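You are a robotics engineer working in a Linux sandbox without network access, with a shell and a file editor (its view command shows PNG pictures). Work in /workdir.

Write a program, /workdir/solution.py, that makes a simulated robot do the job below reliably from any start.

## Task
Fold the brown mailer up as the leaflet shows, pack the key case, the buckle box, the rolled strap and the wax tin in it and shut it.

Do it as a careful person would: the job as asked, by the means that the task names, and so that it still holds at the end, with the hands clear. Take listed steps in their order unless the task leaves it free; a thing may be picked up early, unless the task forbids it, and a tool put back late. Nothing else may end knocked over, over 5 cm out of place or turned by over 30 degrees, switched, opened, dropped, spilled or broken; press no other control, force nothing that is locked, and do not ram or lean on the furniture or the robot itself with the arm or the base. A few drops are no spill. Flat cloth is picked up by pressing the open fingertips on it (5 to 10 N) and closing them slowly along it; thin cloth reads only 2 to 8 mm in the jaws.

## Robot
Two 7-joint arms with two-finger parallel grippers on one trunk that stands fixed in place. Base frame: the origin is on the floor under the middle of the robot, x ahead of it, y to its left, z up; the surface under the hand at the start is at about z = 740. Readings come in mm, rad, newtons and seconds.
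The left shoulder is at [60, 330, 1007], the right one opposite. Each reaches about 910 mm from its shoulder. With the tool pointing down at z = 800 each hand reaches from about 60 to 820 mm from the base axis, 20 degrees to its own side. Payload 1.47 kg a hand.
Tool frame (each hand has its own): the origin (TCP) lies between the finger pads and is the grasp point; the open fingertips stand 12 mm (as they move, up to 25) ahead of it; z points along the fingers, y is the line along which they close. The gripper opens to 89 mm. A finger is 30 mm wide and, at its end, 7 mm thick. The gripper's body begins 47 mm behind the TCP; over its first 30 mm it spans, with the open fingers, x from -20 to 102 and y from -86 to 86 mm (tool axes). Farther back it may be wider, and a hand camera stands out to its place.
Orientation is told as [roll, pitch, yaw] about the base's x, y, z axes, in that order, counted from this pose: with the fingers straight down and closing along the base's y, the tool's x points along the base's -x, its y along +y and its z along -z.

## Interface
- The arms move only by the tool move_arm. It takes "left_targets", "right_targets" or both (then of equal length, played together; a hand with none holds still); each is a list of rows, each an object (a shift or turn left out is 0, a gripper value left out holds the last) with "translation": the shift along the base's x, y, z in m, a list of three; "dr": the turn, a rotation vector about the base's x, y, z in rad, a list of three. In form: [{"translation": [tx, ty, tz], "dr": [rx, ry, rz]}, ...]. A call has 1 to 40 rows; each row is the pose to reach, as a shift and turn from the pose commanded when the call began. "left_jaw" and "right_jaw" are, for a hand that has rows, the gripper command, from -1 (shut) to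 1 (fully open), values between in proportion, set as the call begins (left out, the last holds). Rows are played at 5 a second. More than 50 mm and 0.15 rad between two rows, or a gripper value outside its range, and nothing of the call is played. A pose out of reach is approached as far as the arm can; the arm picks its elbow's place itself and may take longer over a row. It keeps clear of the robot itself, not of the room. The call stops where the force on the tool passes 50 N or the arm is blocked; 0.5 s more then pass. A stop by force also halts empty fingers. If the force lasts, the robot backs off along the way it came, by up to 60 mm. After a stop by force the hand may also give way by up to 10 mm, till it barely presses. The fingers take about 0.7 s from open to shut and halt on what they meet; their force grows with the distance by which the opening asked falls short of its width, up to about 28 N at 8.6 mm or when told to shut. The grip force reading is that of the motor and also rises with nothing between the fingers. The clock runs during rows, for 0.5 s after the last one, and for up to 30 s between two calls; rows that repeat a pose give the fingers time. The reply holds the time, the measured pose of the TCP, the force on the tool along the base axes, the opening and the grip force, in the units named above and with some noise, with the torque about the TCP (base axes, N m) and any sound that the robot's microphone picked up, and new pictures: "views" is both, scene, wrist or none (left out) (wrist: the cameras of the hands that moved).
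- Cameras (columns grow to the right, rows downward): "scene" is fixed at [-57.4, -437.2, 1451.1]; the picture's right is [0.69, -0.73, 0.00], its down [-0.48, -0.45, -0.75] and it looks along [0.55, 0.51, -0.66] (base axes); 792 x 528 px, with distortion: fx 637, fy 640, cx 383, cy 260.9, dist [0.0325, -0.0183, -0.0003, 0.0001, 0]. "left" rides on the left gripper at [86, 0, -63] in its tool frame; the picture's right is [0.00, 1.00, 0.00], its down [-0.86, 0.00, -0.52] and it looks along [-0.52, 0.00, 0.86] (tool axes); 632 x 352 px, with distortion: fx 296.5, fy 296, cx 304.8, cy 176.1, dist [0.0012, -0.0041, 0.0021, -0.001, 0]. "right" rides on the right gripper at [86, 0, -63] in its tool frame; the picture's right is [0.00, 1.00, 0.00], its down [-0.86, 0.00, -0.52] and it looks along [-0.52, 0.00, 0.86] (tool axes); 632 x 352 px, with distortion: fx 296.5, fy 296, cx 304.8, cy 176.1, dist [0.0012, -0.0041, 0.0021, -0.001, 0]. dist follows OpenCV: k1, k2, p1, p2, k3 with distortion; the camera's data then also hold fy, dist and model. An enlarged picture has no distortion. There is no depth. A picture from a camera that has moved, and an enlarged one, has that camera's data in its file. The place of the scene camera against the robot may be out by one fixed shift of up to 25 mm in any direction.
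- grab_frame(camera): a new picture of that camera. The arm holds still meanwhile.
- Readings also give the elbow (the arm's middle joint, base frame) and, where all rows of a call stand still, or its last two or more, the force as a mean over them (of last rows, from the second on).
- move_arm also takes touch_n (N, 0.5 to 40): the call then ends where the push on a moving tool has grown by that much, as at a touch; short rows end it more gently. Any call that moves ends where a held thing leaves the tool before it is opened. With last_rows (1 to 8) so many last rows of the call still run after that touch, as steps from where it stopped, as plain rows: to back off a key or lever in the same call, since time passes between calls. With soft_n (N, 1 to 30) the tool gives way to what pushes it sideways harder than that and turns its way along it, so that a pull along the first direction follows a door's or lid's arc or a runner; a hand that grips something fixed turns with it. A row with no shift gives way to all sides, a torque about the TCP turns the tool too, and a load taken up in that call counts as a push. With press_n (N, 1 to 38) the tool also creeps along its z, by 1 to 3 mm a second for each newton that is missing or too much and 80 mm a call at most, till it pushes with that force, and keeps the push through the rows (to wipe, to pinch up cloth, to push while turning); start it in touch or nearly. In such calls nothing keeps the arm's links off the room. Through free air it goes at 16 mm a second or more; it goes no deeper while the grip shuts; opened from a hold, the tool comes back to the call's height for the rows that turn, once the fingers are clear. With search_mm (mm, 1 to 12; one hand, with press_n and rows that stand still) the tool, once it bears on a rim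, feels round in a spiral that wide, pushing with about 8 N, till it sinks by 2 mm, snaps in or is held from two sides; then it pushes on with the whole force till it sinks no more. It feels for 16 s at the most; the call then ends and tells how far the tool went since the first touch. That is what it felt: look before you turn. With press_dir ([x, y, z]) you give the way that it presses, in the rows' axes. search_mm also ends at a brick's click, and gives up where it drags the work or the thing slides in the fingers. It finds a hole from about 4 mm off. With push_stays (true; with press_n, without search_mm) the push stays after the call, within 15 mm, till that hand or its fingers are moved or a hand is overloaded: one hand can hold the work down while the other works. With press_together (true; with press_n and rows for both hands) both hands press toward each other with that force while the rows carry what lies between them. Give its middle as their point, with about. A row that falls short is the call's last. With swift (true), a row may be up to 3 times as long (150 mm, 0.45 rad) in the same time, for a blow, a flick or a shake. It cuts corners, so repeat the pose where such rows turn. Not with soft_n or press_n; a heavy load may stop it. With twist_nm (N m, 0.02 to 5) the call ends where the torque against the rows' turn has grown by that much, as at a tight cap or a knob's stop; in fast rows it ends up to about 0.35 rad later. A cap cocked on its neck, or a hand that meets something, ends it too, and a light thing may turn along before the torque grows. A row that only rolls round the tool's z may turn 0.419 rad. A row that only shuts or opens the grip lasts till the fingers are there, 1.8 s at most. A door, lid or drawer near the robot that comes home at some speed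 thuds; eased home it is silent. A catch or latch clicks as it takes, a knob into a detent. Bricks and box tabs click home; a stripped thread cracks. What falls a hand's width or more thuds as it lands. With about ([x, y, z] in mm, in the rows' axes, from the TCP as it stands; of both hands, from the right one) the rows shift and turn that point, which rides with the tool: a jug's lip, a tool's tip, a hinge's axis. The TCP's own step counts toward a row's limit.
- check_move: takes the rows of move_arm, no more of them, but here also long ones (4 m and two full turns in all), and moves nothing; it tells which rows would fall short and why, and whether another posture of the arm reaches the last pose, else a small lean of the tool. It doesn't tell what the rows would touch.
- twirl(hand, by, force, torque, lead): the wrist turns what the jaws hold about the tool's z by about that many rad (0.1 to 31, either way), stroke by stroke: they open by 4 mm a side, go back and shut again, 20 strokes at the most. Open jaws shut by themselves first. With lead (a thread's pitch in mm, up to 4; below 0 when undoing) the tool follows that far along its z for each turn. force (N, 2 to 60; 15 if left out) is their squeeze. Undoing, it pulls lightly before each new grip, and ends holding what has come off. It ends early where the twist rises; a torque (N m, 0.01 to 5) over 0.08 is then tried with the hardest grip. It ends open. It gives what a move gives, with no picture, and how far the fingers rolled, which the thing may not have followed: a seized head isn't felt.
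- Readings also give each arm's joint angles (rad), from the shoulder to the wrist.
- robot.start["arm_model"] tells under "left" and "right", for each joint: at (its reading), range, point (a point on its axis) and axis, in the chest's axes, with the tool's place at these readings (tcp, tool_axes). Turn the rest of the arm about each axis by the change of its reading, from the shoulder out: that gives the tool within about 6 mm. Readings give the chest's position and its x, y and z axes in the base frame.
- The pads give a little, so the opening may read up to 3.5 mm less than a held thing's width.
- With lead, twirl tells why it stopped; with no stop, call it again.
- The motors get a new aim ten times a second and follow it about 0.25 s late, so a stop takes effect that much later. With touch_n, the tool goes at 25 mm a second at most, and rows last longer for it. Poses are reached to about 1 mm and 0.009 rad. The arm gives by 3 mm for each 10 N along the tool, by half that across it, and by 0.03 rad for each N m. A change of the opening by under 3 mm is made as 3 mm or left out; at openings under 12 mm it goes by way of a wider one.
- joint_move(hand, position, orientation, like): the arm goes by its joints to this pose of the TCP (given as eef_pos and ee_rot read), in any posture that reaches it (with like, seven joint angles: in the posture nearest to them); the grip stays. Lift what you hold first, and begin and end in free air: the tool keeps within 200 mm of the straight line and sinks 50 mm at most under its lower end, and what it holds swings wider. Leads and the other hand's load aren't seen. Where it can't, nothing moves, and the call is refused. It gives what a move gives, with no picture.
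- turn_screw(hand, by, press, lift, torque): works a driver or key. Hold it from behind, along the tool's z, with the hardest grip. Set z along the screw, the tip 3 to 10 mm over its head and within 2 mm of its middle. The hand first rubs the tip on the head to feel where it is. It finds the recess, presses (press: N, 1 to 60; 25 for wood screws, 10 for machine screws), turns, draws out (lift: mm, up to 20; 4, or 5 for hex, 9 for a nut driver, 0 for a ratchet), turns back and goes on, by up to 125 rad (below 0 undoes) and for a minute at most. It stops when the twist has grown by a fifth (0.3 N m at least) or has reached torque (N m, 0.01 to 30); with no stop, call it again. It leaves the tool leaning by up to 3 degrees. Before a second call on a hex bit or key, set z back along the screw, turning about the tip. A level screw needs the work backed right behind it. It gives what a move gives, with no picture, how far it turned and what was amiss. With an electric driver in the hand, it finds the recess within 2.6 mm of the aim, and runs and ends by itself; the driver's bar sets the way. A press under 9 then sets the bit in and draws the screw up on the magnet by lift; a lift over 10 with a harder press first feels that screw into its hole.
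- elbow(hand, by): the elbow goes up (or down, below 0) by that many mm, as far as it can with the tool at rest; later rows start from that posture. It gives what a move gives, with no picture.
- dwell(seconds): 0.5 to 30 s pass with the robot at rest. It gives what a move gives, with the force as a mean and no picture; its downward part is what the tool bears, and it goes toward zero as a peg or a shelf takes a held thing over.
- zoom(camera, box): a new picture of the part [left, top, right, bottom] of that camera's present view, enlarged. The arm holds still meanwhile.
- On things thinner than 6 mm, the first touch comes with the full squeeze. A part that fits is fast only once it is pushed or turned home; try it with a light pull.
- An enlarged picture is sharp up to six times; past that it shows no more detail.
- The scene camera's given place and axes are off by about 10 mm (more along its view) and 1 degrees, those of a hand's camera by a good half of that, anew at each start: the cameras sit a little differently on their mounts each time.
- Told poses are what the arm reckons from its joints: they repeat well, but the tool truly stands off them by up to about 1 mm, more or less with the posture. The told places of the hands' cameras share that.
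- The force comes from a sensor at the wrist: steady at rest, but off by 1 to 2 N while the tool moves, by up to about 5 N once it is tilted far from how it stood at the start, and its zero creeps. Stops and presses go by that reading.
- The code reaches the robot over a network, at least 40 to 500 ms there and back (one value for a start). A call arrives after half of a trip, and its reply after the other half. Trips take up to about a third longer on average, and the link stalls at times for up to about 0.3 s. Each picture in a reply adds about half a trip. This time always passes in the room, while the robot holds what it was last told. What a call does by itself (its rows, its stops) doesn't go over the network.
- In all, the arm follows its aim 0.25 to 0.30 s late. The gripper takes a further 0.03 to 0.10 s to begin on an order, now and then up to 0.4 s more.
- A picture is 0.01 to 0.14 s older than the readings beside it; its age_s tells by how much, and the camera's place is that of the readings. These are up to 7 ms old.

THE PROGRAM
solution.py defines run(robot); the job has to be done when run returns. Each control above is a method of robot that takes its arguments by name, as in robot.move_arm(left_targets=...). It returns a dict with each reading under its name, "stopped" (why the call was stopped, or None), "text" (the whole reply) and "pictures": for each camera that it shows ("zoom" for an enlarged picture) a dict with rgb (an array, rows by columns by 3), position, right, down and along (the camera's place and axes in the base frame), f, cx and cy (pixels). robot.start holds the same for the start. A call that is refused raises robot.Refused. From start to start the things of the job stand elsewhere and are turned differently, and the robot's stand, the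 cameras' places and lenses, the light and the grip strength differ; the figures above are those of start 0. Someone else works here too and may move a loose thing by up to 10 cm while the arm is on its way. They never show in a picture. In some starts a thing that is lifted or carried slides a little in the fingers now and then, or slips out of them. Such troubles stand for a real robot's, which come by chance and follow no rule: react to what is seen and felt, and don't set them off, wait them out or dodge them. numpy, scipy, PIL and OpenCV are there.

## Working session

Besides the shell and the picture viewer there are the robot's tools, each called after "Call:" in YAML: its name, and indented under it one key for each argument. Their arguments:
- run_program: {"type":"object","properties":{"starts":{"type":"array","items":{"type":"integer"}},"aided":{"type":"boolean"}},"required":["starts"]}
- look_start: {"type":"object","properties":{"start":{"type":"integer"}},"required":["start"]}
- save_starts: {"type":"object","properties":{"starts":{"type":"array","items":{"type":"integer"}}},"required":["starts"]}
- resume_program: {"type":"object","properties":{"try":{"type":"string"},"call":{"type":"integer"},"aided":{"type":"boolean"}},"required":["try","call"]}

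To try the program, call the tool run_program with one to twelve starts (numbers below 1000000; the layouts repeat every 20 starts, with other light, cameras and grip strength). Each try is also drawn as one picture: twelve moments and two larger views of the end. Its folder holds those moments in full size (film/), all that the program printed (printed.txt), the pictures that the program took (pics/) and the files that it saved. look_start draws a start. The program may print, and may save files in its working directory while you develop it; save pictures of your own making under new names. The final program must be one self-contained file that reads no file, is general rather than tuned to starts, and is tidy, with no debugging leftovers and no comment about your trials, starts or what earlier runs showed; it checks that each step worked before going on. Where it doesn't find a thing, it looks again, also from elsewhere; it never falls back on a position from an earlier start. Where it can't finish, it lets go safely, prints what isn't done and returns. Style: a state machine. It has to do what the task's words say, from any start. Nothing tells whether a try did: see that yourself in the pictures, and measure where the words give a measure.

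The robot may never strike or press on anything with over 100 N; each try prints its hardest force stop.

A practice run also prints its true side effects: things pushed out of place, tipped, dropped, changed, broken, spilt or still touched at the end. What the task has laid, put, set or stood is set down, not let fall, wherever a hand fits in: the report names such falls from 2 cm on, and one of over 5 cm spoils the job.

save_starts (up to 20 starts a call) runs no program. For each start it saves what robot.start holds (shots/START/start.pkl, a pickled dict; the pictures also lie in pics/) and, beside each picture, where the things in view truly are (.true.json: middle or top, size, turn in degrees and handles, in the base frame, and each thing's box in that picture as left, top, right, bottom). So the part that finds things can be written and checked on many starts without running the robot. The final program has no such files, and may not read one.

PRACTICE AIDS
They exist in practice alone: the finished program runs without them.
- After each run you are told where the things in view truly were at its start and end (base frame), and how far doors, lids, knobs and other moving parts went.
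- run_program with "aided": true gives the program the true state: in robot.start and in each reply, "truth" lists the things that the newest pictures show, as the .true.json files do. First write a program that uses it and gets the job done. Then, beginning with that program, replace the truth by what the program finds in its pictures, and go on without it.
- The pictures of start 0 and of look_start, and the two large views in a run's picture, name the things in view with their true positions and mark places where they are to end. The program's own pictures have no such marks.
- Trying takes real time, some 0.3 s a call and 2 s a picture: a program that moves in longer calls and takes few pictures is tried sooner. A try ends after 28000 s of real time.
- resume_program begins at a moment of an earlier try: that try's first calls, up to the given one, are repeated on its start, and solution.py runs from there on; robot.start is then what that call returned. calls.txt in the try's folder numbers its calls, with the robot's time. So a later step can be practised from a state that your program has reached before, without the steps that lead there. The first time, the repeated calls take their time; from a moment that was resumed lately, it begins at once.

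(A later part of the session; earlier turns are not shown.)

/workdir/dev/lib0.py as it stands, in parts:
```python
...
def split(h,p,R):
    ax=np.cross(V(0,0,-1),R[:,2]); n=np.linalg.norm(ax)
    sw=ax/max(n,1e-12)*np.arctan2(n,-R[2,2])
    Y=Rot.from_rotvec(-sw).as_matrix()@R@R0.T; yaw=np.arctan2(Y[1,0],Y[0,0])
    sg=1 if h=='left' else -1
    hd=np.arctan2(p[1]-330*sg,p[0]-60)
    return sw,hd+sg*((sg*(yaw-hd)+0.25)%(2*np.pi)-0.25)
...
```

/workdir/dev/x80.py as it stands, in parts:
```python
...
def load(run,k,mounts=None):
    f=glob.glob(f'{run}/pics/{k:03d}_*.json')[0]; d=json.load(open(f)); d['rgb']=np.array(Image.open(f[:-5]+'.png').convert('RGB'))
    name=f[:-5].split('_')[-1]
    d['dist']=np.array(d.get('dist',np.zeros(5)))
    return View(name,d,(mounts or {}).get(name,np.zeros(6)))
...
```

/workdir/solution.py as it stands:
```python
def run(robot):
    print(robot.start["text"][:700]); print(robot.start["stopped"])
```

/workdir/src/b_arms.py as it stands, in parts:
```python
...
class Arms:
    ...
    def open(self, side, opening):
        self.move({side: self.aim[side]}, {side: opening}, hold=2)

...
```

Call:
resume_program:
  try: "080_start137"
  call: 291

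```text
start 137: the program ran to its end; ended at 610 s after 0 calls; force stops 0; side effects: mailer is still touched; picture: runs/087_start137/film.png
truly, at the start (base frame, mm): brown mailer middle [435.0, 246.0, 741.0], turned -127.0 degrees; key case middle [377.0, -91.0, 758.0], turned -10.0 degrees; brown mailer inside top [438.0, 243.0, 743.0], turned -127.0 degrees; buckle box middle [358.0, -181.0, 759.0], turned -10.0 degrees; rolled strap middle [454.0, -199.0, 759.0], turned -10.0 degrees; wax tin middle [476.0, -109.0, 758.0], turned -10.0 degrees; brown mailer left outer wall middle [515.0, 354.0, 741.0], turned to 0.0 degrees (shut 90.0, open 0.0); brown mailer left back ear middle [587.0, 293.0, 741.0], turned to 0.0 degrees (shut 90.0, open 0.0); brown mailer left wall top middle [536.0, 382.0, 741.0], turned to 0.0 degrees (shut 90.0, open 0.0); brown mailer left inner wall middle [556.0, 410.0, 741.0], turned to 0.0 degrees (shut 90.0, open 0.0); brown mailer left front ear middle [436.0, 405.0, 741.0], turned to -0.0 degrees (shut 90.0, open 0.0); brown mailer back wall middle [511.0, 189.0, 741.0], turned to -0.0 degrees (shut 90.0, open 0.0); brown mailer left lid wing middle [657.0, 225.0, 741.0], turned to 0.0 degrees (shut 90.0, open 0.0); spares board middle [410.0, -150.0, 744.0], turned -10.0 degrees; brown mailer front wall middle [358.0, 303.0, 741.0], turned to 0.0 degrees (shut 90.0, open 0.0); brown mailer lid middle [587.0, 133.0, 741.0], turned to 0.0 degrees (shut 90.0, open 0.0)
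truly, at the end (base frame, mm): brown mailer middle [472.0, 209.0, 741.0], turned -72.0 degrees; key case middle [377.0, -91.0, 758.0], turned -10.0 degrees; brown mailer inside top [476.0, 211.0, 743.0], turned -72.0 degrees; buckle box middle [358.0, -181.0, 759.0], turned -10.0 degrees; rolled strap middle [454.0, -199.0, 759.0], turned -10.0 degrees; wax tin middle [476.0, -109.0, 758.0], turned -10.0 degrees; brown mailer left front ear middle [405.0, 293.0, 774.0], turned to 89.5 degrees (shut 90.0, open 0.0); brown mailer left inner wall middle [442.0, 301.0, 775.0], turned to 100.9 degrees (shut 90.0, open 0.0); brown mailer left wall top middle [441.0, 305.0, 805.0], turned to 78.4 degrees (shut 90.0, open 0.0); brown mailer left outer wall middle [440.0, 308.0, 773.0], turned to 89.6 degrees (shut 90.0, open 0.0); brown mailer right front ear middle [469.0, 98.0, 774.0], turned to 80.1 degrees (shut 90.0, open 0.0); brown mailer right back ear middle [542.0, 121.0, 775.0], turned to 77.1 degrees (shut 90.0, open 0.0); brown mailer left back ear middle [478.0, 317.0, 775.0], turned to 89.5 degrees (shut 90.0, open 0.0); brown mailer right outer wall middle [514.0, 82.0, 750.0], turned to 16.1 degrees (shut 90.0, open 0.0); brown mailer front wall middle [409.0, 189.0, 773.0], turned to 86.1 degrees (shut 90.0, open 0.0); brown mailer back wall middle [536.0, 230.0, 773.0], turned to 83.9 degrees (shut 90.0, open 0.0)
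truly, parts that move: brown mailer left outer wall turns from 90 (shut) to 0 (open) degrees: 0 at the start, -0.2 to 91.6 on the way, 89.6 at the end; brown mailer left back ear turns from 90 (shut) to 0 (open) degrees: 0 at the start, -0.9 to 137.3 on the way, 89.5 at the end; brown mailer left wall top turns from 90 (shut) to 0 (open) degrees: 0 at the start, 0 to 98.4 on the way, 78.4 at the end; brown mailer left inner wall turns from 90 (shut) to 0 (open) degrees: 0 at the start, -0.2 to 109.8 on the way, 100.9 at the end; brown mailer left front ear turns from 90 (shut) to 0 (open) degrees: -0 at the start, -31.7 to 140.6 on the way, 89.5 at the end; brown mailer back wall turns from 90 (shut) to 0 (open) degrees: -0 at the start, -0 to 100.2 on the way, 83.9 at the end; brown mailer left lid wing turns from 90 (shut) to 0 (open) degrees: 0 at the start, 0 to 5.4 on the way, 1.2 at the end; brown mailer front wall turns from 90 (shut) to 0 (open) degrees: 0 at the start, 0 to 149.3 on the way, 86.1 at the end
t: 609.9
left_eef_pos: [404.5, 292.7, 789.6]
left_ee_rot: [0.002, 0.3, -2.827]
left_force: [0.1, 0.0, -0.5]
left_mean force: [-0.07, 0.07, -0.3]
left_moment: [-0.03, -0.01, -0.01]
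left_gripper_width: 29.6
left_finger_force: 0.1
left_joint angles: [-0.881, -0.215, 1.176, 2.899, 0.321, 0.082, 0.311]
left_elbow: [70.0, 266.0, 1298.1]
right_eef_pos: [482.9, 152.4, 770.4]
right_ee_rot: [0.002, -0.344, 1.878]
right_force: [-0.4, -1.5, 25.6]
right_mean force: [-0.35, -1.56, 25.66]
right_moment: [-0.1, -0.07, -0.01]
right_gripper_width: 0.0
right_finger_force: 21.5
right_joint angles: [0.642, 0.744, 0.166, 1.632, 0.332, 0.651, 1.766]
right_elbow: [243.9, -181.9, 1188.0]
left joints allow a turn abou
None
```

Call:
resume_program:
  try: "080_start137"
  call: 365

```text
start 137: the program ran to its end; ended at 740 s after 0 calls; force stops 1, the hardest at 50 N; side effects: none; picture: runs/088_start137/film.png
truly, at the start (base frame, mm): brown mailer middle [435.0, 246.0, 741.0], turned -127.0 degrees; key case middle [377.0, -91.0, 758.0], turned -10.0 degrees; brown mailer inside top [438.0, 243.0, 743.0], turned -127.0 degrees; buckle box middle [358.0, -181.0, 759.0], turned -10.0 degrees; rolled strap middle [454.0, -199.0, 759.0], turned -10.0 degrees; wax tin middle [476.0, -109.0, 758.0], turned -10.0 degrees; brown mailer left outer wall middle [515.0, 354.0, 741.0], turned to 0.0 degrees (shut 90.0, open 0.0); brown mailer left back ear middle [587.0, 293.0, 741.0], turned to 0.0 degrees (shut 90.0, open 0.0); brown mailer left wall top middle [536.0, 382.0, 741.0], turned to 0.0 degrees (shut 90.0, open 0.0); brown mailer left inner wall middle [556.0, 410.0, 741.0], turned to 0.0 degrees (shut 90.0, open 0.0); brown mailer left front ear middle [436.0, 405.0, 741.0], turned to -0.0 degrees (shut 90.0, open 0.0); brown mailer back wall middle [511.0, 189.0, 741.0], turned to -0.0 degrees (shut 90.0, open 0.0); brown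 mailer left lid wing middle [657.0, 225.0, 741.0], turned to 0.0 degrees (shut 90.0, open 0.0); spares board middle [410.0, -150.0, 744.0], turned -10.0 degrees; brown mailer front wall middle [358.0, 303.0, 741.0], turned to 0.0 degrees (shut 90.0, open 0.0); brown mailer lid middle [587.0, 133.0, 741.0], turned to 0.0 degrees (shut 90.0, open 0.0)
truly, at the end (base frame, mm): brown mailer middle [473.0, 210.0, 741.0], turned -72.0 degrees; key case middle [377.0, -91.0, 758.0], turned -10.0 degrees; brown mailer inside top [477.0, 211.0, 743.0], turned -72.0 degrees; buckle box middle [358.0, -181.0, 759.0], turned -10.0 degrees; brown mailer front wall middle [412.0, 190.0, 773.0], turned to 89.3 degrees (shut 90.0, open 0.0); brown mailer left wall top middle [442.0, 305.0, 805.0], turned to 89.5 degrees (shut 90.0, open 0.0); brown mailer left front ear middle [408.0, 294.0, 772.0], turned to 89.6 degrees (shut 90.0, open 0.0); brown mailer left inner wall middle [443.0, 301.0, 774.0], turned to 89.9 degrees (shut 90.0, open 0.0); brown mailer left outer wall middle [441.0, 308.0, 773.0], turned to 89.6 degrees (shut 90.0, open 0.0); brown mailer lid middle [541.0, 232.0, 867.0], turned to -4.9 degrees (shut 90.0, open 0.0); brown mailer left back ear middle [476.0, 316.0, 772.0], turned to 89.6 degrees (shut 90.0, open 0.0); brown mailer right wall top middle [504.0, 115.0, 805.0], turned to 88.1 degrees (shut 90.0, open 0.0); brown mailer back wall middle [534.0, 230.0, 773.0], turned to 89.2 degrees (shut 90.0, open 0.0); brown mailer right front ear middle [470.0, 104.0, 772.0], turned to 89.6 degrees (shut 90.0, open 0.0); brown mailer left lid wing middle [504.0, 342.0, 868.0], turned to 1.1 degrees (shut 90.0, open 0.0); brown mailer right outer wall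 middle [505.0, 111.0, 773.0], turned to 89.6 degrees (shut 90.0, open 0.0)
truly, parts that move: brown mailer left outer wall turns from 90 (shut) to 0 (open) degrees: 0 at the start, 0 to 90.4 on the way, 89.6 at the end; brown mailer left back ear turns from 90 (shut) to 0 (open) degrees: 0 at the start, 0 to 90 on the way, 89.6 at the end; brown mailer left wall top turns from 90 (shut) to 0 (open) degrees: 0 at the start, 0 to 89.6 on the way, 89.5 at the end; brown mailer left inner wall turns from 90 (shut) to 0 (open) degrees: 0 at the start, 0 to 100.9 on the way, 89.9 at the end; brown mailer left front ear turns from 90 (shut) to 0 (open) degrees: -0 at the start, -0 to 89.6 on the way, 89.6 at the end; brown mailer back wall turns from 90 (shut) to 0 (open) degrees: -0 at the start, -0 to 89.2 on the way, 89.2 at the end; brown mailer left lid wing turns from 90 (shut) to 0 (open) degrees: 0 at the start, 0 to 1.1 on the way, 1.1 at the end; brown mailer front wall turns from 90 (shut) to 0 (open) degrees: 0 at the start, 0 to 89.3 on the way, 89.3 at the end
t: 739.5
left_eef_pos: [398.5, 380.9, 1047.9]
left_ee_rot: [0.127, -0.14, -1.274]
left_force: [0.0, 0.1, -0.6]
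left_moment: [-0.06, 0.0, 0.0]
left_gripper_width: 0.0
left_finger_force: 22.7
left_joint angles: [-0.204, -0.588, -0.021, 2.381, 0.126, 1.213, 1.618]
left_elbow: [-57.1, 307.1, 1279.9]
right_eef_pos: [401.0, 218.7, 849.9]
right_ee_rot: [-0.016, 0.002, 1.889]
right_force: [-0.3, -0.5, 0.2]
right_moment: [0.08, -0.04, -0.01]
right_gripper_width: 33.9
right_finger_force: 0.1
right_joint angles: [1.038, 0.709, -0.03, 1.372, 0.01, 1.051, 2.265]
right_elbow: [177.9, -132.0, 1195.0]
right joints allow a turn about the tool's z of: [0.873, -5.76]
chest position: [0.1, 0.1, 1007.1]
chest ax
None
```

```bash
cd /workdir && python3 - <<'EOF'
import pickle
s=137
def rd(r):
    L=[l.split() for l in open(f'/workdir/runs/{r}_start{s}/calls.txt')]; L=[l for l in L if len(l)>3]; t=[float(l[1]) for l in L]
    return {int(l[0]):(l[3][:4],t[i]-t[i-1] if i else 0) for i,l in enumerate(L)}
a,b=rd('080'),rd('083')
tags={e['n']:e['tag'][:8] for e in pickle.load(open(f'/workdir/runs/083_start{s}/log.pkl','rb'))}
print('; '.join(f"{n} {a[n][0]} {a[n][1]:.1f}/{b[n+7][1]:.1f}"+(' '+tags[n+7] if n+7 in tags and tags[n+7]!=tags.get(n+6) else '') for n in range(292,366) if a[n][0]!='grab'))
EOF
awk '/== roll the left side/{p=1} /== place it for pack/{p=0} p' runs/083_start137/trace.txt | cut -c1-130 | tail -n 52
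```

```text
292 move 1.9/1.9; 293 move 1.1/1.1; 294 move 1.3/1.3; 295 move 1.4/1.4; 296 move 1.1/1.1; 297 dwel 2.7/2.7; 298 move 1.8/1.7; 299 move 2.3/2.2; 300 move 2.9/2.3 tip the ; 301 join 3.1/3.3; 302 dwel 1.2/1.2; 304 join 2.3/1.6 tip the ; 305 dwel 1.1/1.2; 307 join 1.9/2.3 tip the ; 308 join 1.9/2.0; 309 move 2.1/2.3; 312 move 1.6/1.8 tip the ; 313 move 1.3/1.3; 314 move 1.4/1.5; 315 move 1.3/1.2; 316 move 6.1/5.9; 317 move 3.5/2.7; 318 move 1.7/1.7; 319 move 2.2/2.3 roll the; 320 join 1.4/1.5; 321 dwel 1.1/1.1; 323 join 2.7/2.2 roll the; 324 dwel 1.1/1.2; 326 join 3.8/4.5 roll the; 327 join 1.6/1.7; 328 move 2.9/2.1; 331 move 2.6/3.1 roll the; 332 move 1.4/1.3; 333 move 1.4/1.5; 334 move 1.1/1.1; 335 move 6.1/5.3; 336 move 1.1/1.1; 337 move 4.5/4.5; 338 move 2.1/2.1; 339 move 1.7/1.7; 340 move 1.7/1.7; 341 move 1.4/1.5; 342 move 1.7/1.7; 343 move 2.8/2.9; 344 move 2.7/2.9; 345 move 1.3/1.3; 346 move 1.9/1.9; 347 move 1.1/1.9; 348 move 1.2/1.3; 349 move 1.8/1.7; 350 move 1.3/1.2; 351 dwel 2.6/2.7; 352 move 1.9/2.7; 353 move 2.1/2.0; 354 move 2.2/2.3 place it; 355 join 1.7/1.8; 356 dwel 1.1/1.1; 358 join 2.8/2.9 place it; 359 dwel 1.1/1.1; 361 join 2.5/1.7 place it; 362 move 3.3/3.3; 365 move 1.4/2.4 place it
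280 t598 L[-1 1 2]w60 R[-1 -1 0]w0 (471,209,-0) 19/0 
281 t601 L[-1 1 2]w60 R[-1 -1 0]w0 (471,209,-0) 19/0 LFE=95
282 t602 L[-0 2 2]w60 R[-0 -1 3]w0 (471,209,-0) 19/0 LFE=92 front=87
283 t604 L[-0 1 2]w60 R[-0 -1 0]w0 (471,209,-0) 19/0 LFE=90
285 t610 L[-0 0 2]w60 R[-2 -1 4]w0 (471,209,-0) 19/0 LBE=90
286 t612 L[1 -0 2]w53 R[-2 -1 4]w0 (471,209,-0) 19/0 LT=60 LI=49
287 t613 L[1 -0 2]w46 R[-2 -1 4]w0 (472,209,-0) 19/0 LT=79
288 t615 L[1 -1 1]w40 R[-1 -0 3]w0 (472,210,-0) 19/0 LT=94 LI=50
289 t617 L[1 -2 0]w34 R[-1 -0 3]w0 (472,211,-0) 18/0 LT=98 LI=54
290 t618 L[0 0 3]w24 R[-1 -0 3]w0 (472,212,-0) 18/0 LI=63
291 t621 L[-0 1 1]w25 R[-0 -0 0]w0 (472,212,-0) 18/0 back=90
293 t624 L[1 -0 -1]w25 R[-1 -1 20]w0 (472,212,-0) 18/0 back=87
294 t626 L[1 -0 -1]w25 R[-2 -2 26]w0 (472,212,-0) 18/0 
295 t629 L[0 1 2]w20 R[-2 -2 26]w0 (472,212,-0) 18/0 LT=83 LI=84 back=84
296 t631 L[2 3 -3]w10 R[-2 -2 27]w0 (472,212,-0) 19/0 LT=70 LI=110
297 t634 L[-12 6 24]w10 R[-1 -1 26]w0 (472,212,-0) 19/0 LT=72 LI=108
298 t637 L[-0 0 -1]w30 R[-2 -2 26]w0 (472,212,-0) 19/0 LT=76 LI=103
299 t638 L[-0 0 -0]w30 R[-2 -2 27]w0 (472,212,-0) 19/0 
300 t640 L[0 0 -0]w0 R[-2 -2 26]w0 (472,212,-0) 19/0 
302 t642 L[-3 0 18]w0 R[-2 -1 26]w0 (472,212,-0) 19/0 LT=81 LI=98 back=87 heard: click, click
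303 t643 L[0 -0 20]w0 R[-2 -1 26]w0 (472,212,-0) 19/0 LT=84 LI=96
305 t648 L[0 0 -0]w0 R[-2 -2 26]w0 (472,212,-0) 19/0 
306 t650 L[-0 0 -1]w0 R[-0 -1 0]w0 (472,212,-0) 19/0 
== tip the lid back at call 306 t650
   look [471.1 212.2  18.8] misfit 0.002 0.5s err [-0.9  0.2 -0.2] {'LT': (88, 84), 'RFE': (86, 79)}
   look [471.1 212.6  18.8] misfit 0.001 0.7s err [-0.9  0.6 -0.2] {'LT': (88, 84), 'RFE': (87, 79)}
321 t671 L[-2 0 12]w0 R[-0 -1 0]w0 (472,212,-0) 19/0 
322 t673 L[0 0 20]w0 R[-1 -1 0]w0 (472,212,-0) 19/0 LT=89 LI=91
323 t678 L[0 -1 20]w0 R[-2 0 1]w0 (472,212,-0) 19/0 lid=-17
324 t681 L[0 0 20]w0 R[-1 -1 0]w0 (472,212,-0) 19/0 lid=-6
325 t683 L[0 0 -0]w0 R[-0 -1 0]w0 (472,212,-0) 19/0 
== roll the right side in at call 325 t683
   look [471.  212.5  18.9] misfit 0.002 0.7s err [-1.   0.5 -0.1] {'RFE': (87, 79)}
   look [471.  211.6  19. ] misfit 0.001 0.8s err [-1.  -0.4 -0. ] {'RFE': (89, 79)}
340 t706 L[-2 0 20]w0 R[-0 -1 0]w0 (472,212,-0) 19/0 
341 t707 L[1 -0 23]w0 R[-0 -1 0]w0 (472,212,-0) 19/0 
342 t713 L[1 -0 23]w0 R[-0 -1 0]w0 (472,212,-0) 19/0 RFE=89 RT=6 RI=6
343 t714 L[1 -1 23]w0 R[-0 -1 0]w60 (472,212,-0) 19/0 
344 t718 L[1 -0 23]w0 R[1 -1 2]w60 (472,212,-0) 19/0 RO=90 RT=65 RI=13
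345 t720 L[1 -0 23]w0 R[-1 -1 2]w54 (472,212,-0) 19/0 RT=92 RI=9
346 t722 L[1 0 23]w0 R[-1 -1 4]w44 (472,212,-0) 19/0 RBE=90 RT=98 RI=23
347 t724 L[1 -0 23]w0 R[-0 0 3]w39 (472,212,-0) 19/0 RI=41
348 t725 L[1 0 23]w0 R[0 1 2]w34 (472,212,-0) 19/0 RI=53
349 t727 L[1 -0 23]w0 R[-1 1 2]w26 (472,212,-0) 19/0 RI=60
350 t730 L[1 0 23]w0 R[-2 -4 3]w10 (472,212,-0) 19/0 RT=72 RI=108
351 t733 L[1 0 23]w0 R[-2 -4 7]w10 (472,212,-0) 19/0 
352 t734 L[1 0 23]w0 R[-0 -0 0]w30 (472,212,-0) 19/0 RT=77 RI=102
354 t738 L[0 1 24]w0 R[-0 -1 0]w0 (472,212,-0) 19/0 
356 t741 L[1 -0 23]w0 R[-2 -0 16]w0 (472,212,-0) 19/0 RT=82 RI=98 heard: click, click
357 t742 L[2 -0 22]w0 R[0 -0 21]w0 (472,212,-0) 19/0 RT=88 RI=92
359 t748 L[0 -0 23]w0 R[-0 -0 -0]w0 (472,212,-0) 19/0 back=89
360 t750 L[-0 0 -0]w0 R[-0 -0 -0]w0 (472,212,-0) 19/0 
```

Call:
resume_program:
  try: "080_start137"
  call: 335

```text
start 137: the program ran to its end; ended at 688 s after 0 calls; force stops 0; side effects: mailer is still touched; mailer right inner is still touched; mailer left roll is still touched; picture: runs/089_start137/film.png
truly, at the start (base frame, mm): brown mailer middle [435.0, 246.0, 741.0], turned -127.0 degrees; key case middle [377.0, -91.0, 758.0], turned -10.0 degrees; brown mailer inside top [438.0, 243.0, 743.0], turned -127.0 degrees; buckle box middle [358.0, -181.0, 759.0], turned -10.0 degrees; rolled strap middle [454.0, -199.0, 759.0], turned -10.0 degrees; wax tin middle [476.0, -109.0, 758.0], turned -10.0 degrees; brown mailer left outer wall middle [515.0, 354.0, 741.0], turned to 0.0 degrees (shut 90.0, open 0.0); brown mailer left back ear middle [587.0, 293.0, 741.0], turned to 0.0 degrees (shut 90.0, open 0.0); brown mailer left wall top middle [536.0, 382.0,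 741.0], turned to 0.0 degrees (shut 90.0, open 0.0); brown mailer left inner wall middle [556.0, 410.0, 741.0], turned to 0.0 degrees (shut 90.0, open 0.0); brown mailer left front ear middle [436.0, 405.0, 741.0], turned to -0.0 degrees (shut 90.0, open 0.0); brown mailer back wall middle [511.0, 189.0, 741.0], turned to -0.0 degrees (shut 90.0, open 0.0); brown mailer left lid wing middle [657.0, 225.0, 741.0], turned to 0.0 degrees (shut 90.0, open 0.0); spares board middle [410.0, -150.0, 744.0], turned -10.0 degrees; brown mailer front wall middle [358.0, 303.0, 741.0], turned to 0.0 degrees (shut 90.0, open 0.0); brown mailer lid middle [587.0, 133.0, 741.0], turned to 0.0 degrees (shut 90.0, open 0.0)
truly, at the end (base frame, mm): brown mailer middle [472.0, 210.0, 741.0], turned -72.0 degrees; key case middle [377.0, -91.0, 758.0], turned -10.0 degrees; brown mailer inside top [476.0, 211.0, 743.0], turned -72.0 degrees; buckle box middle [358.0, -181.0, 759.0], turned -10.0 degrees; rolled strap middle [454.0, -199.0, 759.0], turned -10.0 degrees; wax tin middle [476.0, -109.0, 758.0], turned -10.0 degrees; brown mailer left inner wall middle [442.0, 301.0, 773.0], turned to 89.7 degrees (shut 90.0, open 0.0); brown mailer left outer wall middle [440.0, 308.0, 773.0], turned to 90.0 degrees (shut 90.0, open 0.0); brown mailer left front ear middle [406.0, 293.0, 773.0], turned to 89.6 degrees (shut 90.0, open 0.0); brown mailer left wall top middle [441.0, 304.0, 805.0], turned to 89.6 degrees (shut 90.0, open 0.0); brown mailer right inner wall middle [506.0, 105.0, 842.0], turned to 6.5 degrees (shut 90.0, open 0.0); brown mailer left back ear middle [476.0, 316.0, 773.0], turned to 89.6 degrees (shut 90.0, open 0.0); brown mailer right wall top middle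 [507.0, 102.0, 807.0], turned to 7.2 degrees (shut 90.0, open 0.0); brown mailer front wall middle [410.0, 189.0, 773.0], turned to 87.9 degrees (shut 90.0, open 0.0); brown mailer back wall middle [534.0, 230.0, 773.0], turned to 87.4 degrees (shut 90.0, open 0.0); brown mailer right front ear middle [469.0, 103.0, 773.0], turned to 88.7 degrees (shut 90.0, open 0.0)
truly, parts that move: brown mailer left outer wall turns from 90 (shut) to 0 (open) degrees: 0 at the start, 0 to 90.4 on the way, 90 at the end; brown mailer left back ear turns from 90 (shut) to 0 (open) degrees: 0 at the start, 0 to 90 on the way, 89.6 at the end; brown mailer left wall top turns from 90 (shut) to 0 (open) degrees: 0 at the start, 0 to 89.6 on the way, 89.6 at the end; brown mailer left inner wall turns from 90 (shut) to 0 (open) degrees: 0 at the start, 0 to 100.9 on the way, 89.7 at the end; brown mailer left front ear turns from 90 (shut) to 0 (open) degrees: -0 at the start, -0 to 89.6 on the way, 89.6 at the end; brown mailer back wall turns from 90 (shut) to 0 (open) degrees: -0 at the start, -0 to 87.7 on the way, 87.4 at the end; brown mailer left lid wing turns from 90 (shut) to 0 (open) degrees: 0 at the start, 0 to 1.1 on the way, 1.1 at the end; brown mailer front wall turns from 90 (shut) to 0 (open) degrees: 0 at the start, 0 to 88.1 on the way, 87.9 at the end
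t: 687.7
left_eef_pos: [449.6, 264.5, 770.6]
left_ee_rot: [0.002, -0.328, -1.248]
left_force: [-0.4, 0.3, 26.8]
left_moment: [0.55, 0.28, -0.01]
left_gripper_width: 0.0
left_finger_force: 22.0
left_joint angles: [0.028, 0.134, 0.086, 2.578, 0.805, 0.401, 1.262]
left_elbow: [150.9, 323.1, 1289.9]
right_eef_pos: [476.5, 74.0, 876.5]
right_ee_rot: [-0.637, 0.244, -3.0]
right_force: [-0.4, -1.7, 0.0]
right_moment: [0.06, -0.03, 0.03]
right_gripper_width: 0.0
right_finger_force: 22.5
right_joint angles: [0.361, 0.288, 0.374, 2.143, 1.04, 0.365, -0.452]
right_elbow: [174.9, -266.0, 1274.0]
right joints allow a turn about the tool's z of: [3.491, -4.189]
chest position: [-0.3, -0.1, 1007.1]
chest a
None
```

```bash
cd /workdir; ls; ls src src_079; wc -l src/*; diff -r src src_079
```

```text
dev
fake
final_079.py
old
pics
runs
shots
solution.py
src
src_079
src_bak_1740
start0
src:
a_geom.py
b_arms.py
c_vision.py
d_poses.py
e_job.py
f_main.py

src_079:
a_geom.py
b_arms.py
c_vision.py
d_poses.py
e_job.py
f_main.py
  198 src/a_geom.py
  203 src/b_arms.py
  356 src/c_vision.py
  197 src/d_poses.py
  702 src/e_job.py
    4 src/f_main.py
 1660 total
diff -r src/b_arms.py src_079/b_arms.py
8a9,13
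> def tool_pose(reply, side):
>     R = Rotation.from_euler("xyz", reply[HAND[side] + "_ee_rot"]).as_matrix()
>     return Pose(reply[HAND[side] + "_eef_pos"], R @ TOOL_DOWN)
> 
> 
69d73
<         self.rise = dict.fromkeys(HAND, 0.0)  # how much higher each tool stands than it is told to
84,87d87
<     def base_pose(self, side):
<         R = Rotation.from_euler("xyz", self.read(side, "ee_rot")).as_matrix()
<         return Pose(self.read(side, "eef_pos"), R @ TOOL_DOWN) + Z * self.rise[side]
< 
89c89
<         return self.frame.inverse() @ self.base_pose(side)
---
>         return self.frame.inverse() @ tool_pose(self.last, side)
110,118d109
<     def gauge(self, side, pose):
<         """Lowers the fingertips until they touch, as they should at `pose`, and takes the tool's height from that."""
<         self.move({side: pose - Z * 6}, step=1, touch_n=4)
<         if self.last["stopped"]:
<             self.rise[side] += pose.p[2] - self.pose(side).p[2]
<             self.settle(side)
<         else:
<             self.move({side: pose + Z * 2})
< 
144c135
<         pose, then = self.frame @ pose - Z * self.rise[side], self.frame @ then
---
>         pose, then = self.frame @ pose, self.frame @ then
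diff -r src/e_job.py src_079/e_job.py
85c85
<             own = self.arms.base_pose(side)(finger_corners(self.arms.opening(side)))
---
>             own = tool_pose(self.arms.last, side)(finger_corners(self.arms.opening(side)))
107c107
<         """Measures the mailer, and checks that it has the place and shape expected."""
---
>         """Measures the mailer, and checks that it has the shape expected."""
109c109
<         if unsure > 2 or mailer.misfit(views) > 0.04 or np.linalg.norm(mailer.frame.p - self.mailer.frame.p) > 20:
---
>         if unsure > 2 or mailer.misfit(views) > 0.04:
210,215c210,211
<         arms.move({side: in_notch(side, 8, 5) for side in HAND}, hold=2)
<         for side in HAND:
<             arms.gauge(side, in_notch(side, 8, 0))
<         pushing = {side: in_notch(side, 0.5, -0.8) for side in HAND}  # brushing the table, so as not to ride up
<         arms.move(pushing, step=4, hold=1)
<         arms.move({side: [frame @ pose for frame in way] for side, pose in pushing.items()}, step=15, hold=1)
---
>         arms.move({side: [in_notch(side, 8, -1), in_notch(side, 0.5, -1)] for side in HAND}, step=5, hold=1)
>         arms.move({side: [frame @ in_notch(side, 0.5, -1) for frame in way] for side in HAND}, step=15, hold=1)
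528c524
<             self.look_at = self.arms.base_pose(RIGHT).p[:2]
---
>             self.look_at = tool_pose(self.arms.last, RIGHT).p[:2]
552c548
<         held, share = fit_good(good, [self.view("right")], arms.base_pose(RIGHT) @ grip.inverse(), (4, 0, 4, 0))
---
>         held, share = fit_good(good, [self.view("right")], arms.frame @ arms.pose(RIGHT) @ grip.inverse(), (4, 0, 4, 0))
```

```bash
cd /workdir; cp final_079.py solution.py; cat src/b_arms.py; cat src/d_poses.py
```

```text
# ---------------------------------------------------------------- the arms


class Trouble(Exception):
    """A step did not work."""


class ArmModel:
    """One arm's kinematics, used to ask for a posture with the elbow upright."""

    def __init__(self, start, side):
        model = start["arm_model"][HAND[side]]
        chest = Pose(start["chest position"], np.array(start["chest axes"], float).T)
        self.at, self.range = np.array(model["at"]), np.array(model["range"])
        self.range[3, 0] = 0.3  # never quite stretched
        self.points, self.axes = chest(model["point"]), np.array(model["axis"]) @ chest.R.T
        self.axes /= np.linalg.norm(self.axes, axis=1)[:, None]
        self.tool = chest @ Pose(model["tcp"], Rotation.from_matrix(np.array(model["tool_axes"]).T).as_matrix())

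    def forward(self, joints):
        """The tool's pose and its Jacobian (lengths in units of 300 mm)."""
        moved, points, axes = Pose(), [], []
        turns = Rotation.from_rotvec(self.axes * (joints - self.at)[:, None]).as_matrix()
        for point, axis, R in zip(self.points, self.axes, turns):
            points.append(moved(point))
            axes.append(moved.R @ axis)
            moved = moved @ Pose(point - R @ point, R)
        tool = moved @ self.tool
        return tool, np.hstack([np.cross(axes, tool.p - np.array(points)) / 300, axes]).T

    @staticmethod
    def strain(joints):
        """How far each joint is from where it leaves the arm most freedom."""
        return joints * vec(0, 0, 0.7, 0, 0.3, 0, 0) + 2 * np.eye(7)[6] * (joints[6] - np.clip(joints[6], -2.2, 2.2))

    def solve(self, goal, joints, relax=0):
        """The joints that reach `goal`, after `relax` steps of easing the posture, and by how much they miss it."""
        for count in range(relax + 8):
            tool, J = self.forward(joints)
            error = np.append((goal.p - tool.p) / 300, Rotation.from_matrix(goal.R @ tool.R.T).as_rotvec())
            inverse = J.T @ np.linalg.inv(J @ J.T + 1e-4 * np.eye(6))
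            change = inverse @ error - (count < relax) * 0.6 * (np.eye(7) - inverse @ J) @ self.strain(joints)
            joints = np.clip(joints + change * min(1, 0.4 / (np.abs(change).max() + 1e-9)),
                             self.range[:, 0] + 0.05, self.range[:, 1] - 0.05)
        return joints, 300 * np.linalg.norm(error)

    def posture(self, pose, then):
        """Joints for `pose` from which a straight move to `then` ends in an easy posture."""
        found = [self.solve(then, vec(0.6, 0.1, 0, 1.6, 0, 1.3, roll), 50) for roll in (-2.5, 0, 2.5)]
        joints = min(found, key=lambda f: f[1] + np.abs(self.strain(f[0])).sum())[0]
        for part in sweep(0, 1, 0.125):
            joints = self.solve(then.towards(pose, part), joints)[0]
        return joints


class Arms:
    """Moves the hands. Poses and forces are told in `frame`, which follows the mailer."""

    ROWS = 40
    MOST_LAG = 24  # an arm that yields much more than this counts as blocked
    JOINT_GIVE = vec(0.9, 0.85, 1.45, 1.3, 0.5, 1.5, 4) / 1000  # rad per N m

    def __init__(self, robot):
        self.robot = robot
        self.last = robot.start
        self.frame = Pose()
        self.clicks = 0
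        self.rise = dict.fromkeys(HAND, 0.0)  # how much higher each tool stands than it is told to
        self.aim = {side: self.pose(side) for side in HAND}
        self.model = {side: ArmModel(robot.start, side) for side in HAND}

    def note(self, reply):
        self.last = reply
        self.clicks += str(reply.get("heard")).count("click")

    def reframe(self, frame):
        self.aim = {side: frame.inverse() @ self.frame @ pose for side, pose in self.aim.items()}
        self.frame = frame

    def read(self, side, name):
        return self.last[f"{HAND[side]}_{name}"]

    def base_pose(self, side):
        R = Rotation.from_euler("xyz", self.read(side, "ee_rot")).as_matrix()
        return Pose(self.read(side, "eef_pos"), R @ TOOL_DOWN) + Z * self.rise[side]

    def pose(self, side):
        return self.frame.inverse() @ self.base_pose(side)

    def force(self, side):
        return np.array(self.last.get(f"{HAND[side]}_mean force", self.read(side, "force"))) @ self.frame.R

    def opening(self, side):
        return self.read(side, "gripper_width")

    def settle(self, side):
        """Takes the measured pose for the commanded one; right where the hand bears no load."""
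        self.aim[side] = self.pose(side)

    def bearing(self, side, pose, force):
        """The pose to command so that the yielding arm stands at `pose` with its fingertips exerting `force`."""
        along = pose.R[:, 2]
        J = self.model[side].forward(np.array(self.read(side, "joint angles")))[1]
        J = np.vstack([0.3 * self.frame.R.T @ J[:3], self.frame.R.T @ J[3:]])
        give = J @ (self.JOINT_GIVE * (J.T @ np.append(force, np.cross(0.024 * along, force))))
        shift = 1000 * give[:3] + 0.14 * force + 0.16 * along * (along @ force)
        return Pose(pose.p + shift, Rotation.from_rotvec(give[3:]).as_matrix() @ pose.R)

    def gauge(self, side, pose):
        """Lowers the fingertips until they touch, as they should at `pose`, and takes the tool's height from that."""
        self.move({side: pose - Z * 6}, step=1, touch_n=4)
        if self.last["stopped"]:
            self.rise[side] += pose.p[2] - self.pose(side).p[2]
            self.settle(side)
        else:
            self.move({side: pose + Z * 2})

    def press(self, side, pose, force):
        """Sets the fingertips down at `pose` from just above it and makes them exert `force`."""
        self.move({side: [pose + Z * 12, pose + Z * 3]}, hold=1)
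        force = force * min(1, self.MOST_LAG / (np.linalg.norm(self.bearing(side, pose, force).p - pose.p) + 1e-9))
        free = self.force(side)
        self.move({side: self.bearing(side, pose, 0.8 * force)}, step=5, hold=1)
        self.move({side: self.bearing(side, self.aim[side], force + self.force(side) - free)}, step=5, hold=1)
        if (free - self.force(side)) @ force < 0.4 * force @ force:
            raise Trouble(f"the {HAND[side]} hand found nothing to press on")

    def grip(self, sides, thinnest, thickest):
        """Shuts the fingers and checks what is between them."""
        self.move({side: self.aim[side] for side in sides}, dict.fromkeys(sides, 0), hold=3)
        for side in sides:
            if not thinnest < self.opening(side) < thickest:
                raise Trouble(f"the {HAND[side]} hand holds {self.opening(side):.1f} mm")

    def open(self, side, opening):
        self.move({side: self.aim[side]}, {side: opening}, hold=2)

    def dwell(self, seconds):
        self.note(self.robot.dwell(seconds=seconds))

    def swing_to(self, side, pose, then):
        """Goes to a pose in free air by the joints, in a posture fit for working at `then`."""
        pose, then = self.frame @ pose - Z * self.rise[side], self.frame @ then
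        self.note(self.robot.joint_move(
            hand=HAND[side], position=pose.p.tolist(), like=self.model[side].posture(pose, then).tolist(),
            orientation=Rotation.from_matrix(pose.R @ TOOL_DOWN).as_euler("xyz").tolist()))
        self.settle(side)

    def move(self, ways, jaws=None, step=40.0, hold=0, carrying=False, **options):
        """Plays `ways` (side: a pose, or a list of poses) with rows of at most `step` mm and `hold` rows at rest."""
        ways = {side: way if isinstance(way, list) else [way] for side, way in ways.items()}
        rows = {side: [] for side in ways}
        at = {side: self.aim[side] for side in ways}
        legs = max(map(len, ways.values()))
        for leg in range(legs):
            goal = {side: way[min(leg, len(way) - 1)] for side, way in ways.items()}
            need = [max(np.linalg.norm(goal[side].p - at[side].p) / step,
                        Rotation.from_matrix(goal[side].R @ at[side].R.T).magnitude() / 0.14) for side in ways]
            count = max(1, int(np.ceil(max(need) - 1e-6)))
            pause = int(count > 1 and step > 20 and leg + 1 < legs)  # lets the lagging arm reach a corner
            for side in ways:
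                rows[side] += [at[side].towards(goal[side], (row + 1) / count) for row in range(count)]
                rows[side] += [goal[side]] * pause
            at = goal
        for side in ways:
            rows[side] += [at[side]] * hold
        first, count = 0, len(rows[side])
        while first < count:
            aims = dict(self.aim)
            self.play({side: way[first:first + self.ROWS] for side, way in rows.items()}, jaws or {}, options)
            stopped = self.last["stopped"]
            if stopped and "held thing left" in stopped and not carrying:
                # Card that brushed both fingers was taken for a load: take up the rows and the pushes again.
                first += int(re.search(r"row (\d+)", stopped).group(1)) - 1
                for side in HAND:
                    way = rows.get(side, [aims[side]] * count)
                    rows[side] = [self.aim[side].towards(way[first], part / 4) for part in (1, 2, 3)] + way[first:]
                first, count = 0, len(rows[side])
            elif stopped:
                break
            else:
                first += self.ROWS

    def play(self, rows, jaws, options):
        call = dict(options)
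        for side, way in rows.items():
            start = self.aim[side]
            call[HAND[side] + "_targets"] = [
                {"translation": (self.frame.R @ (pose.p - start.p) / 1000).tolist(),
                 "dr": (self.frame.R @ Rotation.from_matrix(pose.R @ start.R.T).as_rotvec()).tolist()} for pose in way]
            if side in jaws:
                call[HAND[side] + "_jaw"] = float(np.clip(jaws[side] / 44.5 - 1, -1, 1))
        self.note(self.robot.move_arm(**call))
        for side, way in rows.items():
            self.aim[side] = way[-1]
            short = f"{HAND[side]} hand out of reach" in self.last["text"]
            if short and np.linalg.norm(self.pose(side).p - way[-1].p) > 2:
                self.settle(side)
        if self.last["stopped"]:
            for side in HAND:
                self.settle(side)


# ---------------------------------------------------------------- where the hands go
# Tool poses in the mailer's frame. `angle` is that of the crease being folded.

PRY_OPENING = 60


def lowest(pose):
    """The height of the lowest corner of the closed fingertips."""
    return pose([(a * x, b * y, tip_reach(0) - z) for a in (1, -1) for b in (1, -1)
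                 for x, y, z in ((15.5, 7, 0), (8.5, 13, 8))])[:, 2].min()


def standing(x, y, towards, tilt, camera):
    """Closed fingers that stand on the flat card."""
    pose = fingers(vec(x, y, 0), lean(towards, tilt), camera)
    return pose + Z * (CARD - lowest(pose))


def touching(panel, point, back, camera):
    """Closed fingers whose tips touch the outside of a panel at a point of the blank."""
    pose = fingers(panel(point), back, camera)
    across = pose.R[:, :2]
    return pose - across @ (vec(15.5, 8) * np.tanh(3 * panel.R[:, 2] @ across))


def above(pose, height=130):
    return pose + Z * max(0, height - pose.p[2])


def aside(side, pose):
    """Where a hand that is turned like `pose` is well clear of the mailer."""
    return Pose((-30, side * 270, above(pose).p[2] + 40), pose.R)


def post(side):
    """From where a hand's camera sees the whole mailer."""
    return viewing(vec(20, 0, 20), lean(vec(-0.15, side, 0), 40), side * Y, 440)


def in_notch(side, gap, height):
    """Closed fingers in one of two opposite notches of the flat blank."""
    return fingers(vec(side * (80.5 + gap), side * (166.5 + gap), height), Z, X)


def on_floor(side):
    return standing(-3, side * 50, side * Y, 20, side * Y)


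def at_wing_edge(angle, radius=171, under=0, tilt=6):
    """One finger at the far edge of the left wing, which lifts the lid and the back wall, or `under` mm past it."""
    slant = turn(Z, np.degrees(np.arctan(0.355 * max(cos(angle), 0))))
    point = vec(64 + radius * cos(angle) + 1.5 * sin(angle), 116, 1.5 + radius * sin(angle) - 1.5 * cos(angle))
    back = turn(X, -np.interp(angle, [20, 70], [0, 15])) @ lean(slant @ X, tilt)
    return fingers(point - back * under, back, slant @ Y, PRY_OPENING, slant @ X)


def behind_lid(angle, radius=170):
    """The same finger wedged under the wing's edge."""
    return at_wing_edge(angle, radius, np.interp(angle, [1, 8.5, 20, 100], [0, 22, 22, 16]),
                        np.interp(angle, [10, 40, 90, 150], [22, 15, 6, 14]))


def at_front_edge(angle, radius=62, under=0, tilt=7):
    """One finger at the free edge of the front wall, or `under` mm past it."""
    wall = vec(-cos(angle), 0, sin(angle))
    point = vec(-64, 62, 1.5) + wall * radius - 1.5 * vec(sin(angle), 0, cos(angle))
    back = turn(X, np.interp(angle, [30, 90], [0, 10])) @ lean(-X, tilt)
    return fingers(point - (back if angle < 90 + tilt else wall) * under, back, -Y, PRY_OPENING, -X)


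def on_front_wall(angle):
    return touching(folded("front", {"front": angle}), vec(-117, 62, 0), turn(X, 10) @ lean(-X, 20), -Y)


def on_ear(side, wall, wall_angle, angle, radius=42, gap=0):
    ear, back = f"{HAND[side]} {wall} ear", wall == "back"
    panel = folded(ear, {wall: wall_angle, ear: angle})
    out = turn(Z, side * back * np.interp(angle, [40, 130], [0, 32])) @ (side * Y)
    point = vec(76 if back else -82, side * (100 + radius), -gap)
    pose = touching(panel, point, lean(out, 33), out)
    pose.p[2] = fingers(panel(point), lean(out, 33), out).p[2]
    return pose + Z * max(0, 7 - lowest(pose))


def over_ear(side, wall, angle, gap=0):
    """Closed fingers on the upper edge of an ear that is folded in; pressing it down draws its wall upright."""
    ear, way = f"{HAND[side]} {wall} ear", 1 if wall == "back" else -1
    point = folded(ear, {wall: angle, ear: 84})(vec(way * (117.5 + gap), side * 142.5, 1.5))
    return fingers(point, lean(-X, 18), side * Y) + Z * (2.5 if wall == "back" else 4)


def astride_front(side):
    """Fingers that pinch the front wall, right down to the floor."""
    return fingers(vec(-64.3, side * 57, 4.5), turn(Y, -5) @ lean(-side * Y, 6), -side * Y)


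def at_side_edge(side, angle):
    """Closed fingers at the front edge of a side flap."""
    return fingers(vec(-75.5, side * (103 + 102 * cos(angle)), 102 * sin(angle)), Z, X)


def across_side(side, out, height, tilt=0, opening=0, finger=None, pitch=17):
    """Fingers that close across a side wall."""
    return fingers(vec(-30, side * out, height), turn(X, -side * tilt) @ lean(-X, pitch), X, opening, finger)


def under_side(side, angle, radius=113):
    return across_side(side, 107 + radius * cos(angle) + 9 * sin(angle), 1.5 + radius * sin(angle) - 9 * cos(angle),
                       35, 0, -side * Y, np.interp(angle, [20, 70], [0, 17]))


def rolling(side, angle, opening, tilt, outer=86):
    """Open fingers, the inner one on the inner wall, which has been rolled over by `angle`."""
    name, half = HAND[side], (angle + 90 - outer) / 2
    panel = folded(name + " inner", {name + " outer": outer, name + " top": half, name + " inner": half})
    R, normal = across_side(side, 0, 0, tilt).R, panel.R[:, 2]
    inward = R[:, 1] * np.sign(R[:, 1] @ (-side * Y))
    point = panel(vec(0, side * 219, -15.5 * abs(R[:, 0] @ normal) - max(0, 7 * inward @ normal)))
    return across_side(side, side * point[1], point[2], tilt, opening, -side * Y)


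def on_side_wall(side):
    return fingers(vec(-35, side * 99.5, 68.5), lean(-X, 10), side * Y)


def before_lid(angle):
    """Closed fingers at the inside of the upright lid."""
    return fingers(lid_panel("lid", angle)(vec(272, -50, CARD + 7)), lean(-X, 35), -Y)


def easy_yaw(point):
    """The yaw at which a thing that lies at this point is gripped with the wrist in the middle of its range."""
    return np.degrees(np.arctan2(*(point[:2] - SHOULDER)[::-1])) - 172


def on_good(good):
    """The grip on a thing, in its own frame; it leans away from the lid the more, the nearer the thing goes to it."""
    pitch = np.interp(good.spot[0], [-10, 27], [0, 17])
    return fingers(vec(0, 0, good.grip + 15.5 * sin(pitch)), lean(-X, pitch), -X, good.width)


def beside_good(good, y, height):
    """Fingers that push a thing along the box's floor, when its middle is at `y`."""
    pitch = np.interp(good.end[0], [-15, 15], [0, 12])
    y -= np.sign(good.end[1]) * (good.width / 2 + 15.5)
    return fingers(vec(good.end[0], y, height + 15 * sin(pitch)), lean(-X, pitch), Y, 16)


def lid_panel(name, lid, angle=0):
    return folded(name, {name: angle, "back": 89.6, "lid": lid})


def on_wing(side, angle, lid=0, tilt=2, out=0):
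    back = X * cos(tilt) + side * Y * sin(tilt)
    wing = lid_panel(HAND[side] + " wing", lid, angle)
    return wing @ fingers(vec(213, side * 125, 1.5) + back * out, back, -side * Y)


def on_lid(angle, radius, y, gap=0):
    back = lean(X, np.interp(angle, [45, 70], [15, 0]))
    return touching(lid_panel("lid", angle), vec(127 + radius, y, -gap), back, -Y)


def behind_box(gap=0):
    return fingers(vec(80.5 + gap, -25, 42), turn(X, -33) @ lean(X, 12), X, 56)


def on_tuck(lid, angle, out=0):
    """Fingers that pinch the tuck from its right end."""
    return lid_panel("tuck", lid, angle) @ fingers(vec(293, -62 - out, 1.5), -Y, -X)


def astride_tuck(lid, angle, radius, opening=54):
    """Open fingers astride the tuck's crease: one tip on the tuck at `radius`, the other on the lid."""
    extra = CARD / 2 * np.tan(np.radians(angle / 2))
    along = np.sqrt(opening ** 2 - ((radius + extra) * sin(angle)) ** 2) - (radius + extra) * cos(angle) - extra
    front = lid_panel("tuck", lid, angle)(vec(252 + radius, -25, 0))
    rear = lid_panel("lid", lid)(vec(252 - along, -25, 0))
    return fingers((front + rear) / 2, np.cross(rear - front, Y), -Y, opening)


# Where the mailer is worked on: the place wished for (x, y, yaw), how readily it yields below and above that, the
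# points that sweep the table on the way there, those that need free room there and those that must be over the table.
Station = namedtuple("Station", "place below above sweeps needs on_table")


def station(place, below, above, panels, hands, on_table):
    sweeps = np.vstack([RIMS[name][0] for name in PANELS if any(word in name for word in panels)])
    hands, on_table = (np.array([(x, y, 0) for x, y in points], float) for points in (hands, on_table))
    return Station(vec(*place), vec(*below), vec(*above), sweeps, np.vstack([sweeps, hands]), on_table)


FOR_WALLS = station((440, 205, 18), (6, 14, 2), (20, 12, 2), PANELS, [(265, 130), (250, 160)], [(-130, 45), (-130, 80)])
FOR_SIDES = station((470, 210, 18), (8, 10, 1.5), (6, 10, 1.2), ("floor", "outer", "inner"),
                    both_sides([(-50, 255), (-10, 255), (-100, 195), (-100, 215)]), both_sides([(-85, 205)]))
FOR_LID = station((500, 150, 22), (8, 6, 1), (6, 6, 1), ("floor",), both_sides([(210, 60)]), both_sides([(-64, 103)]))
```

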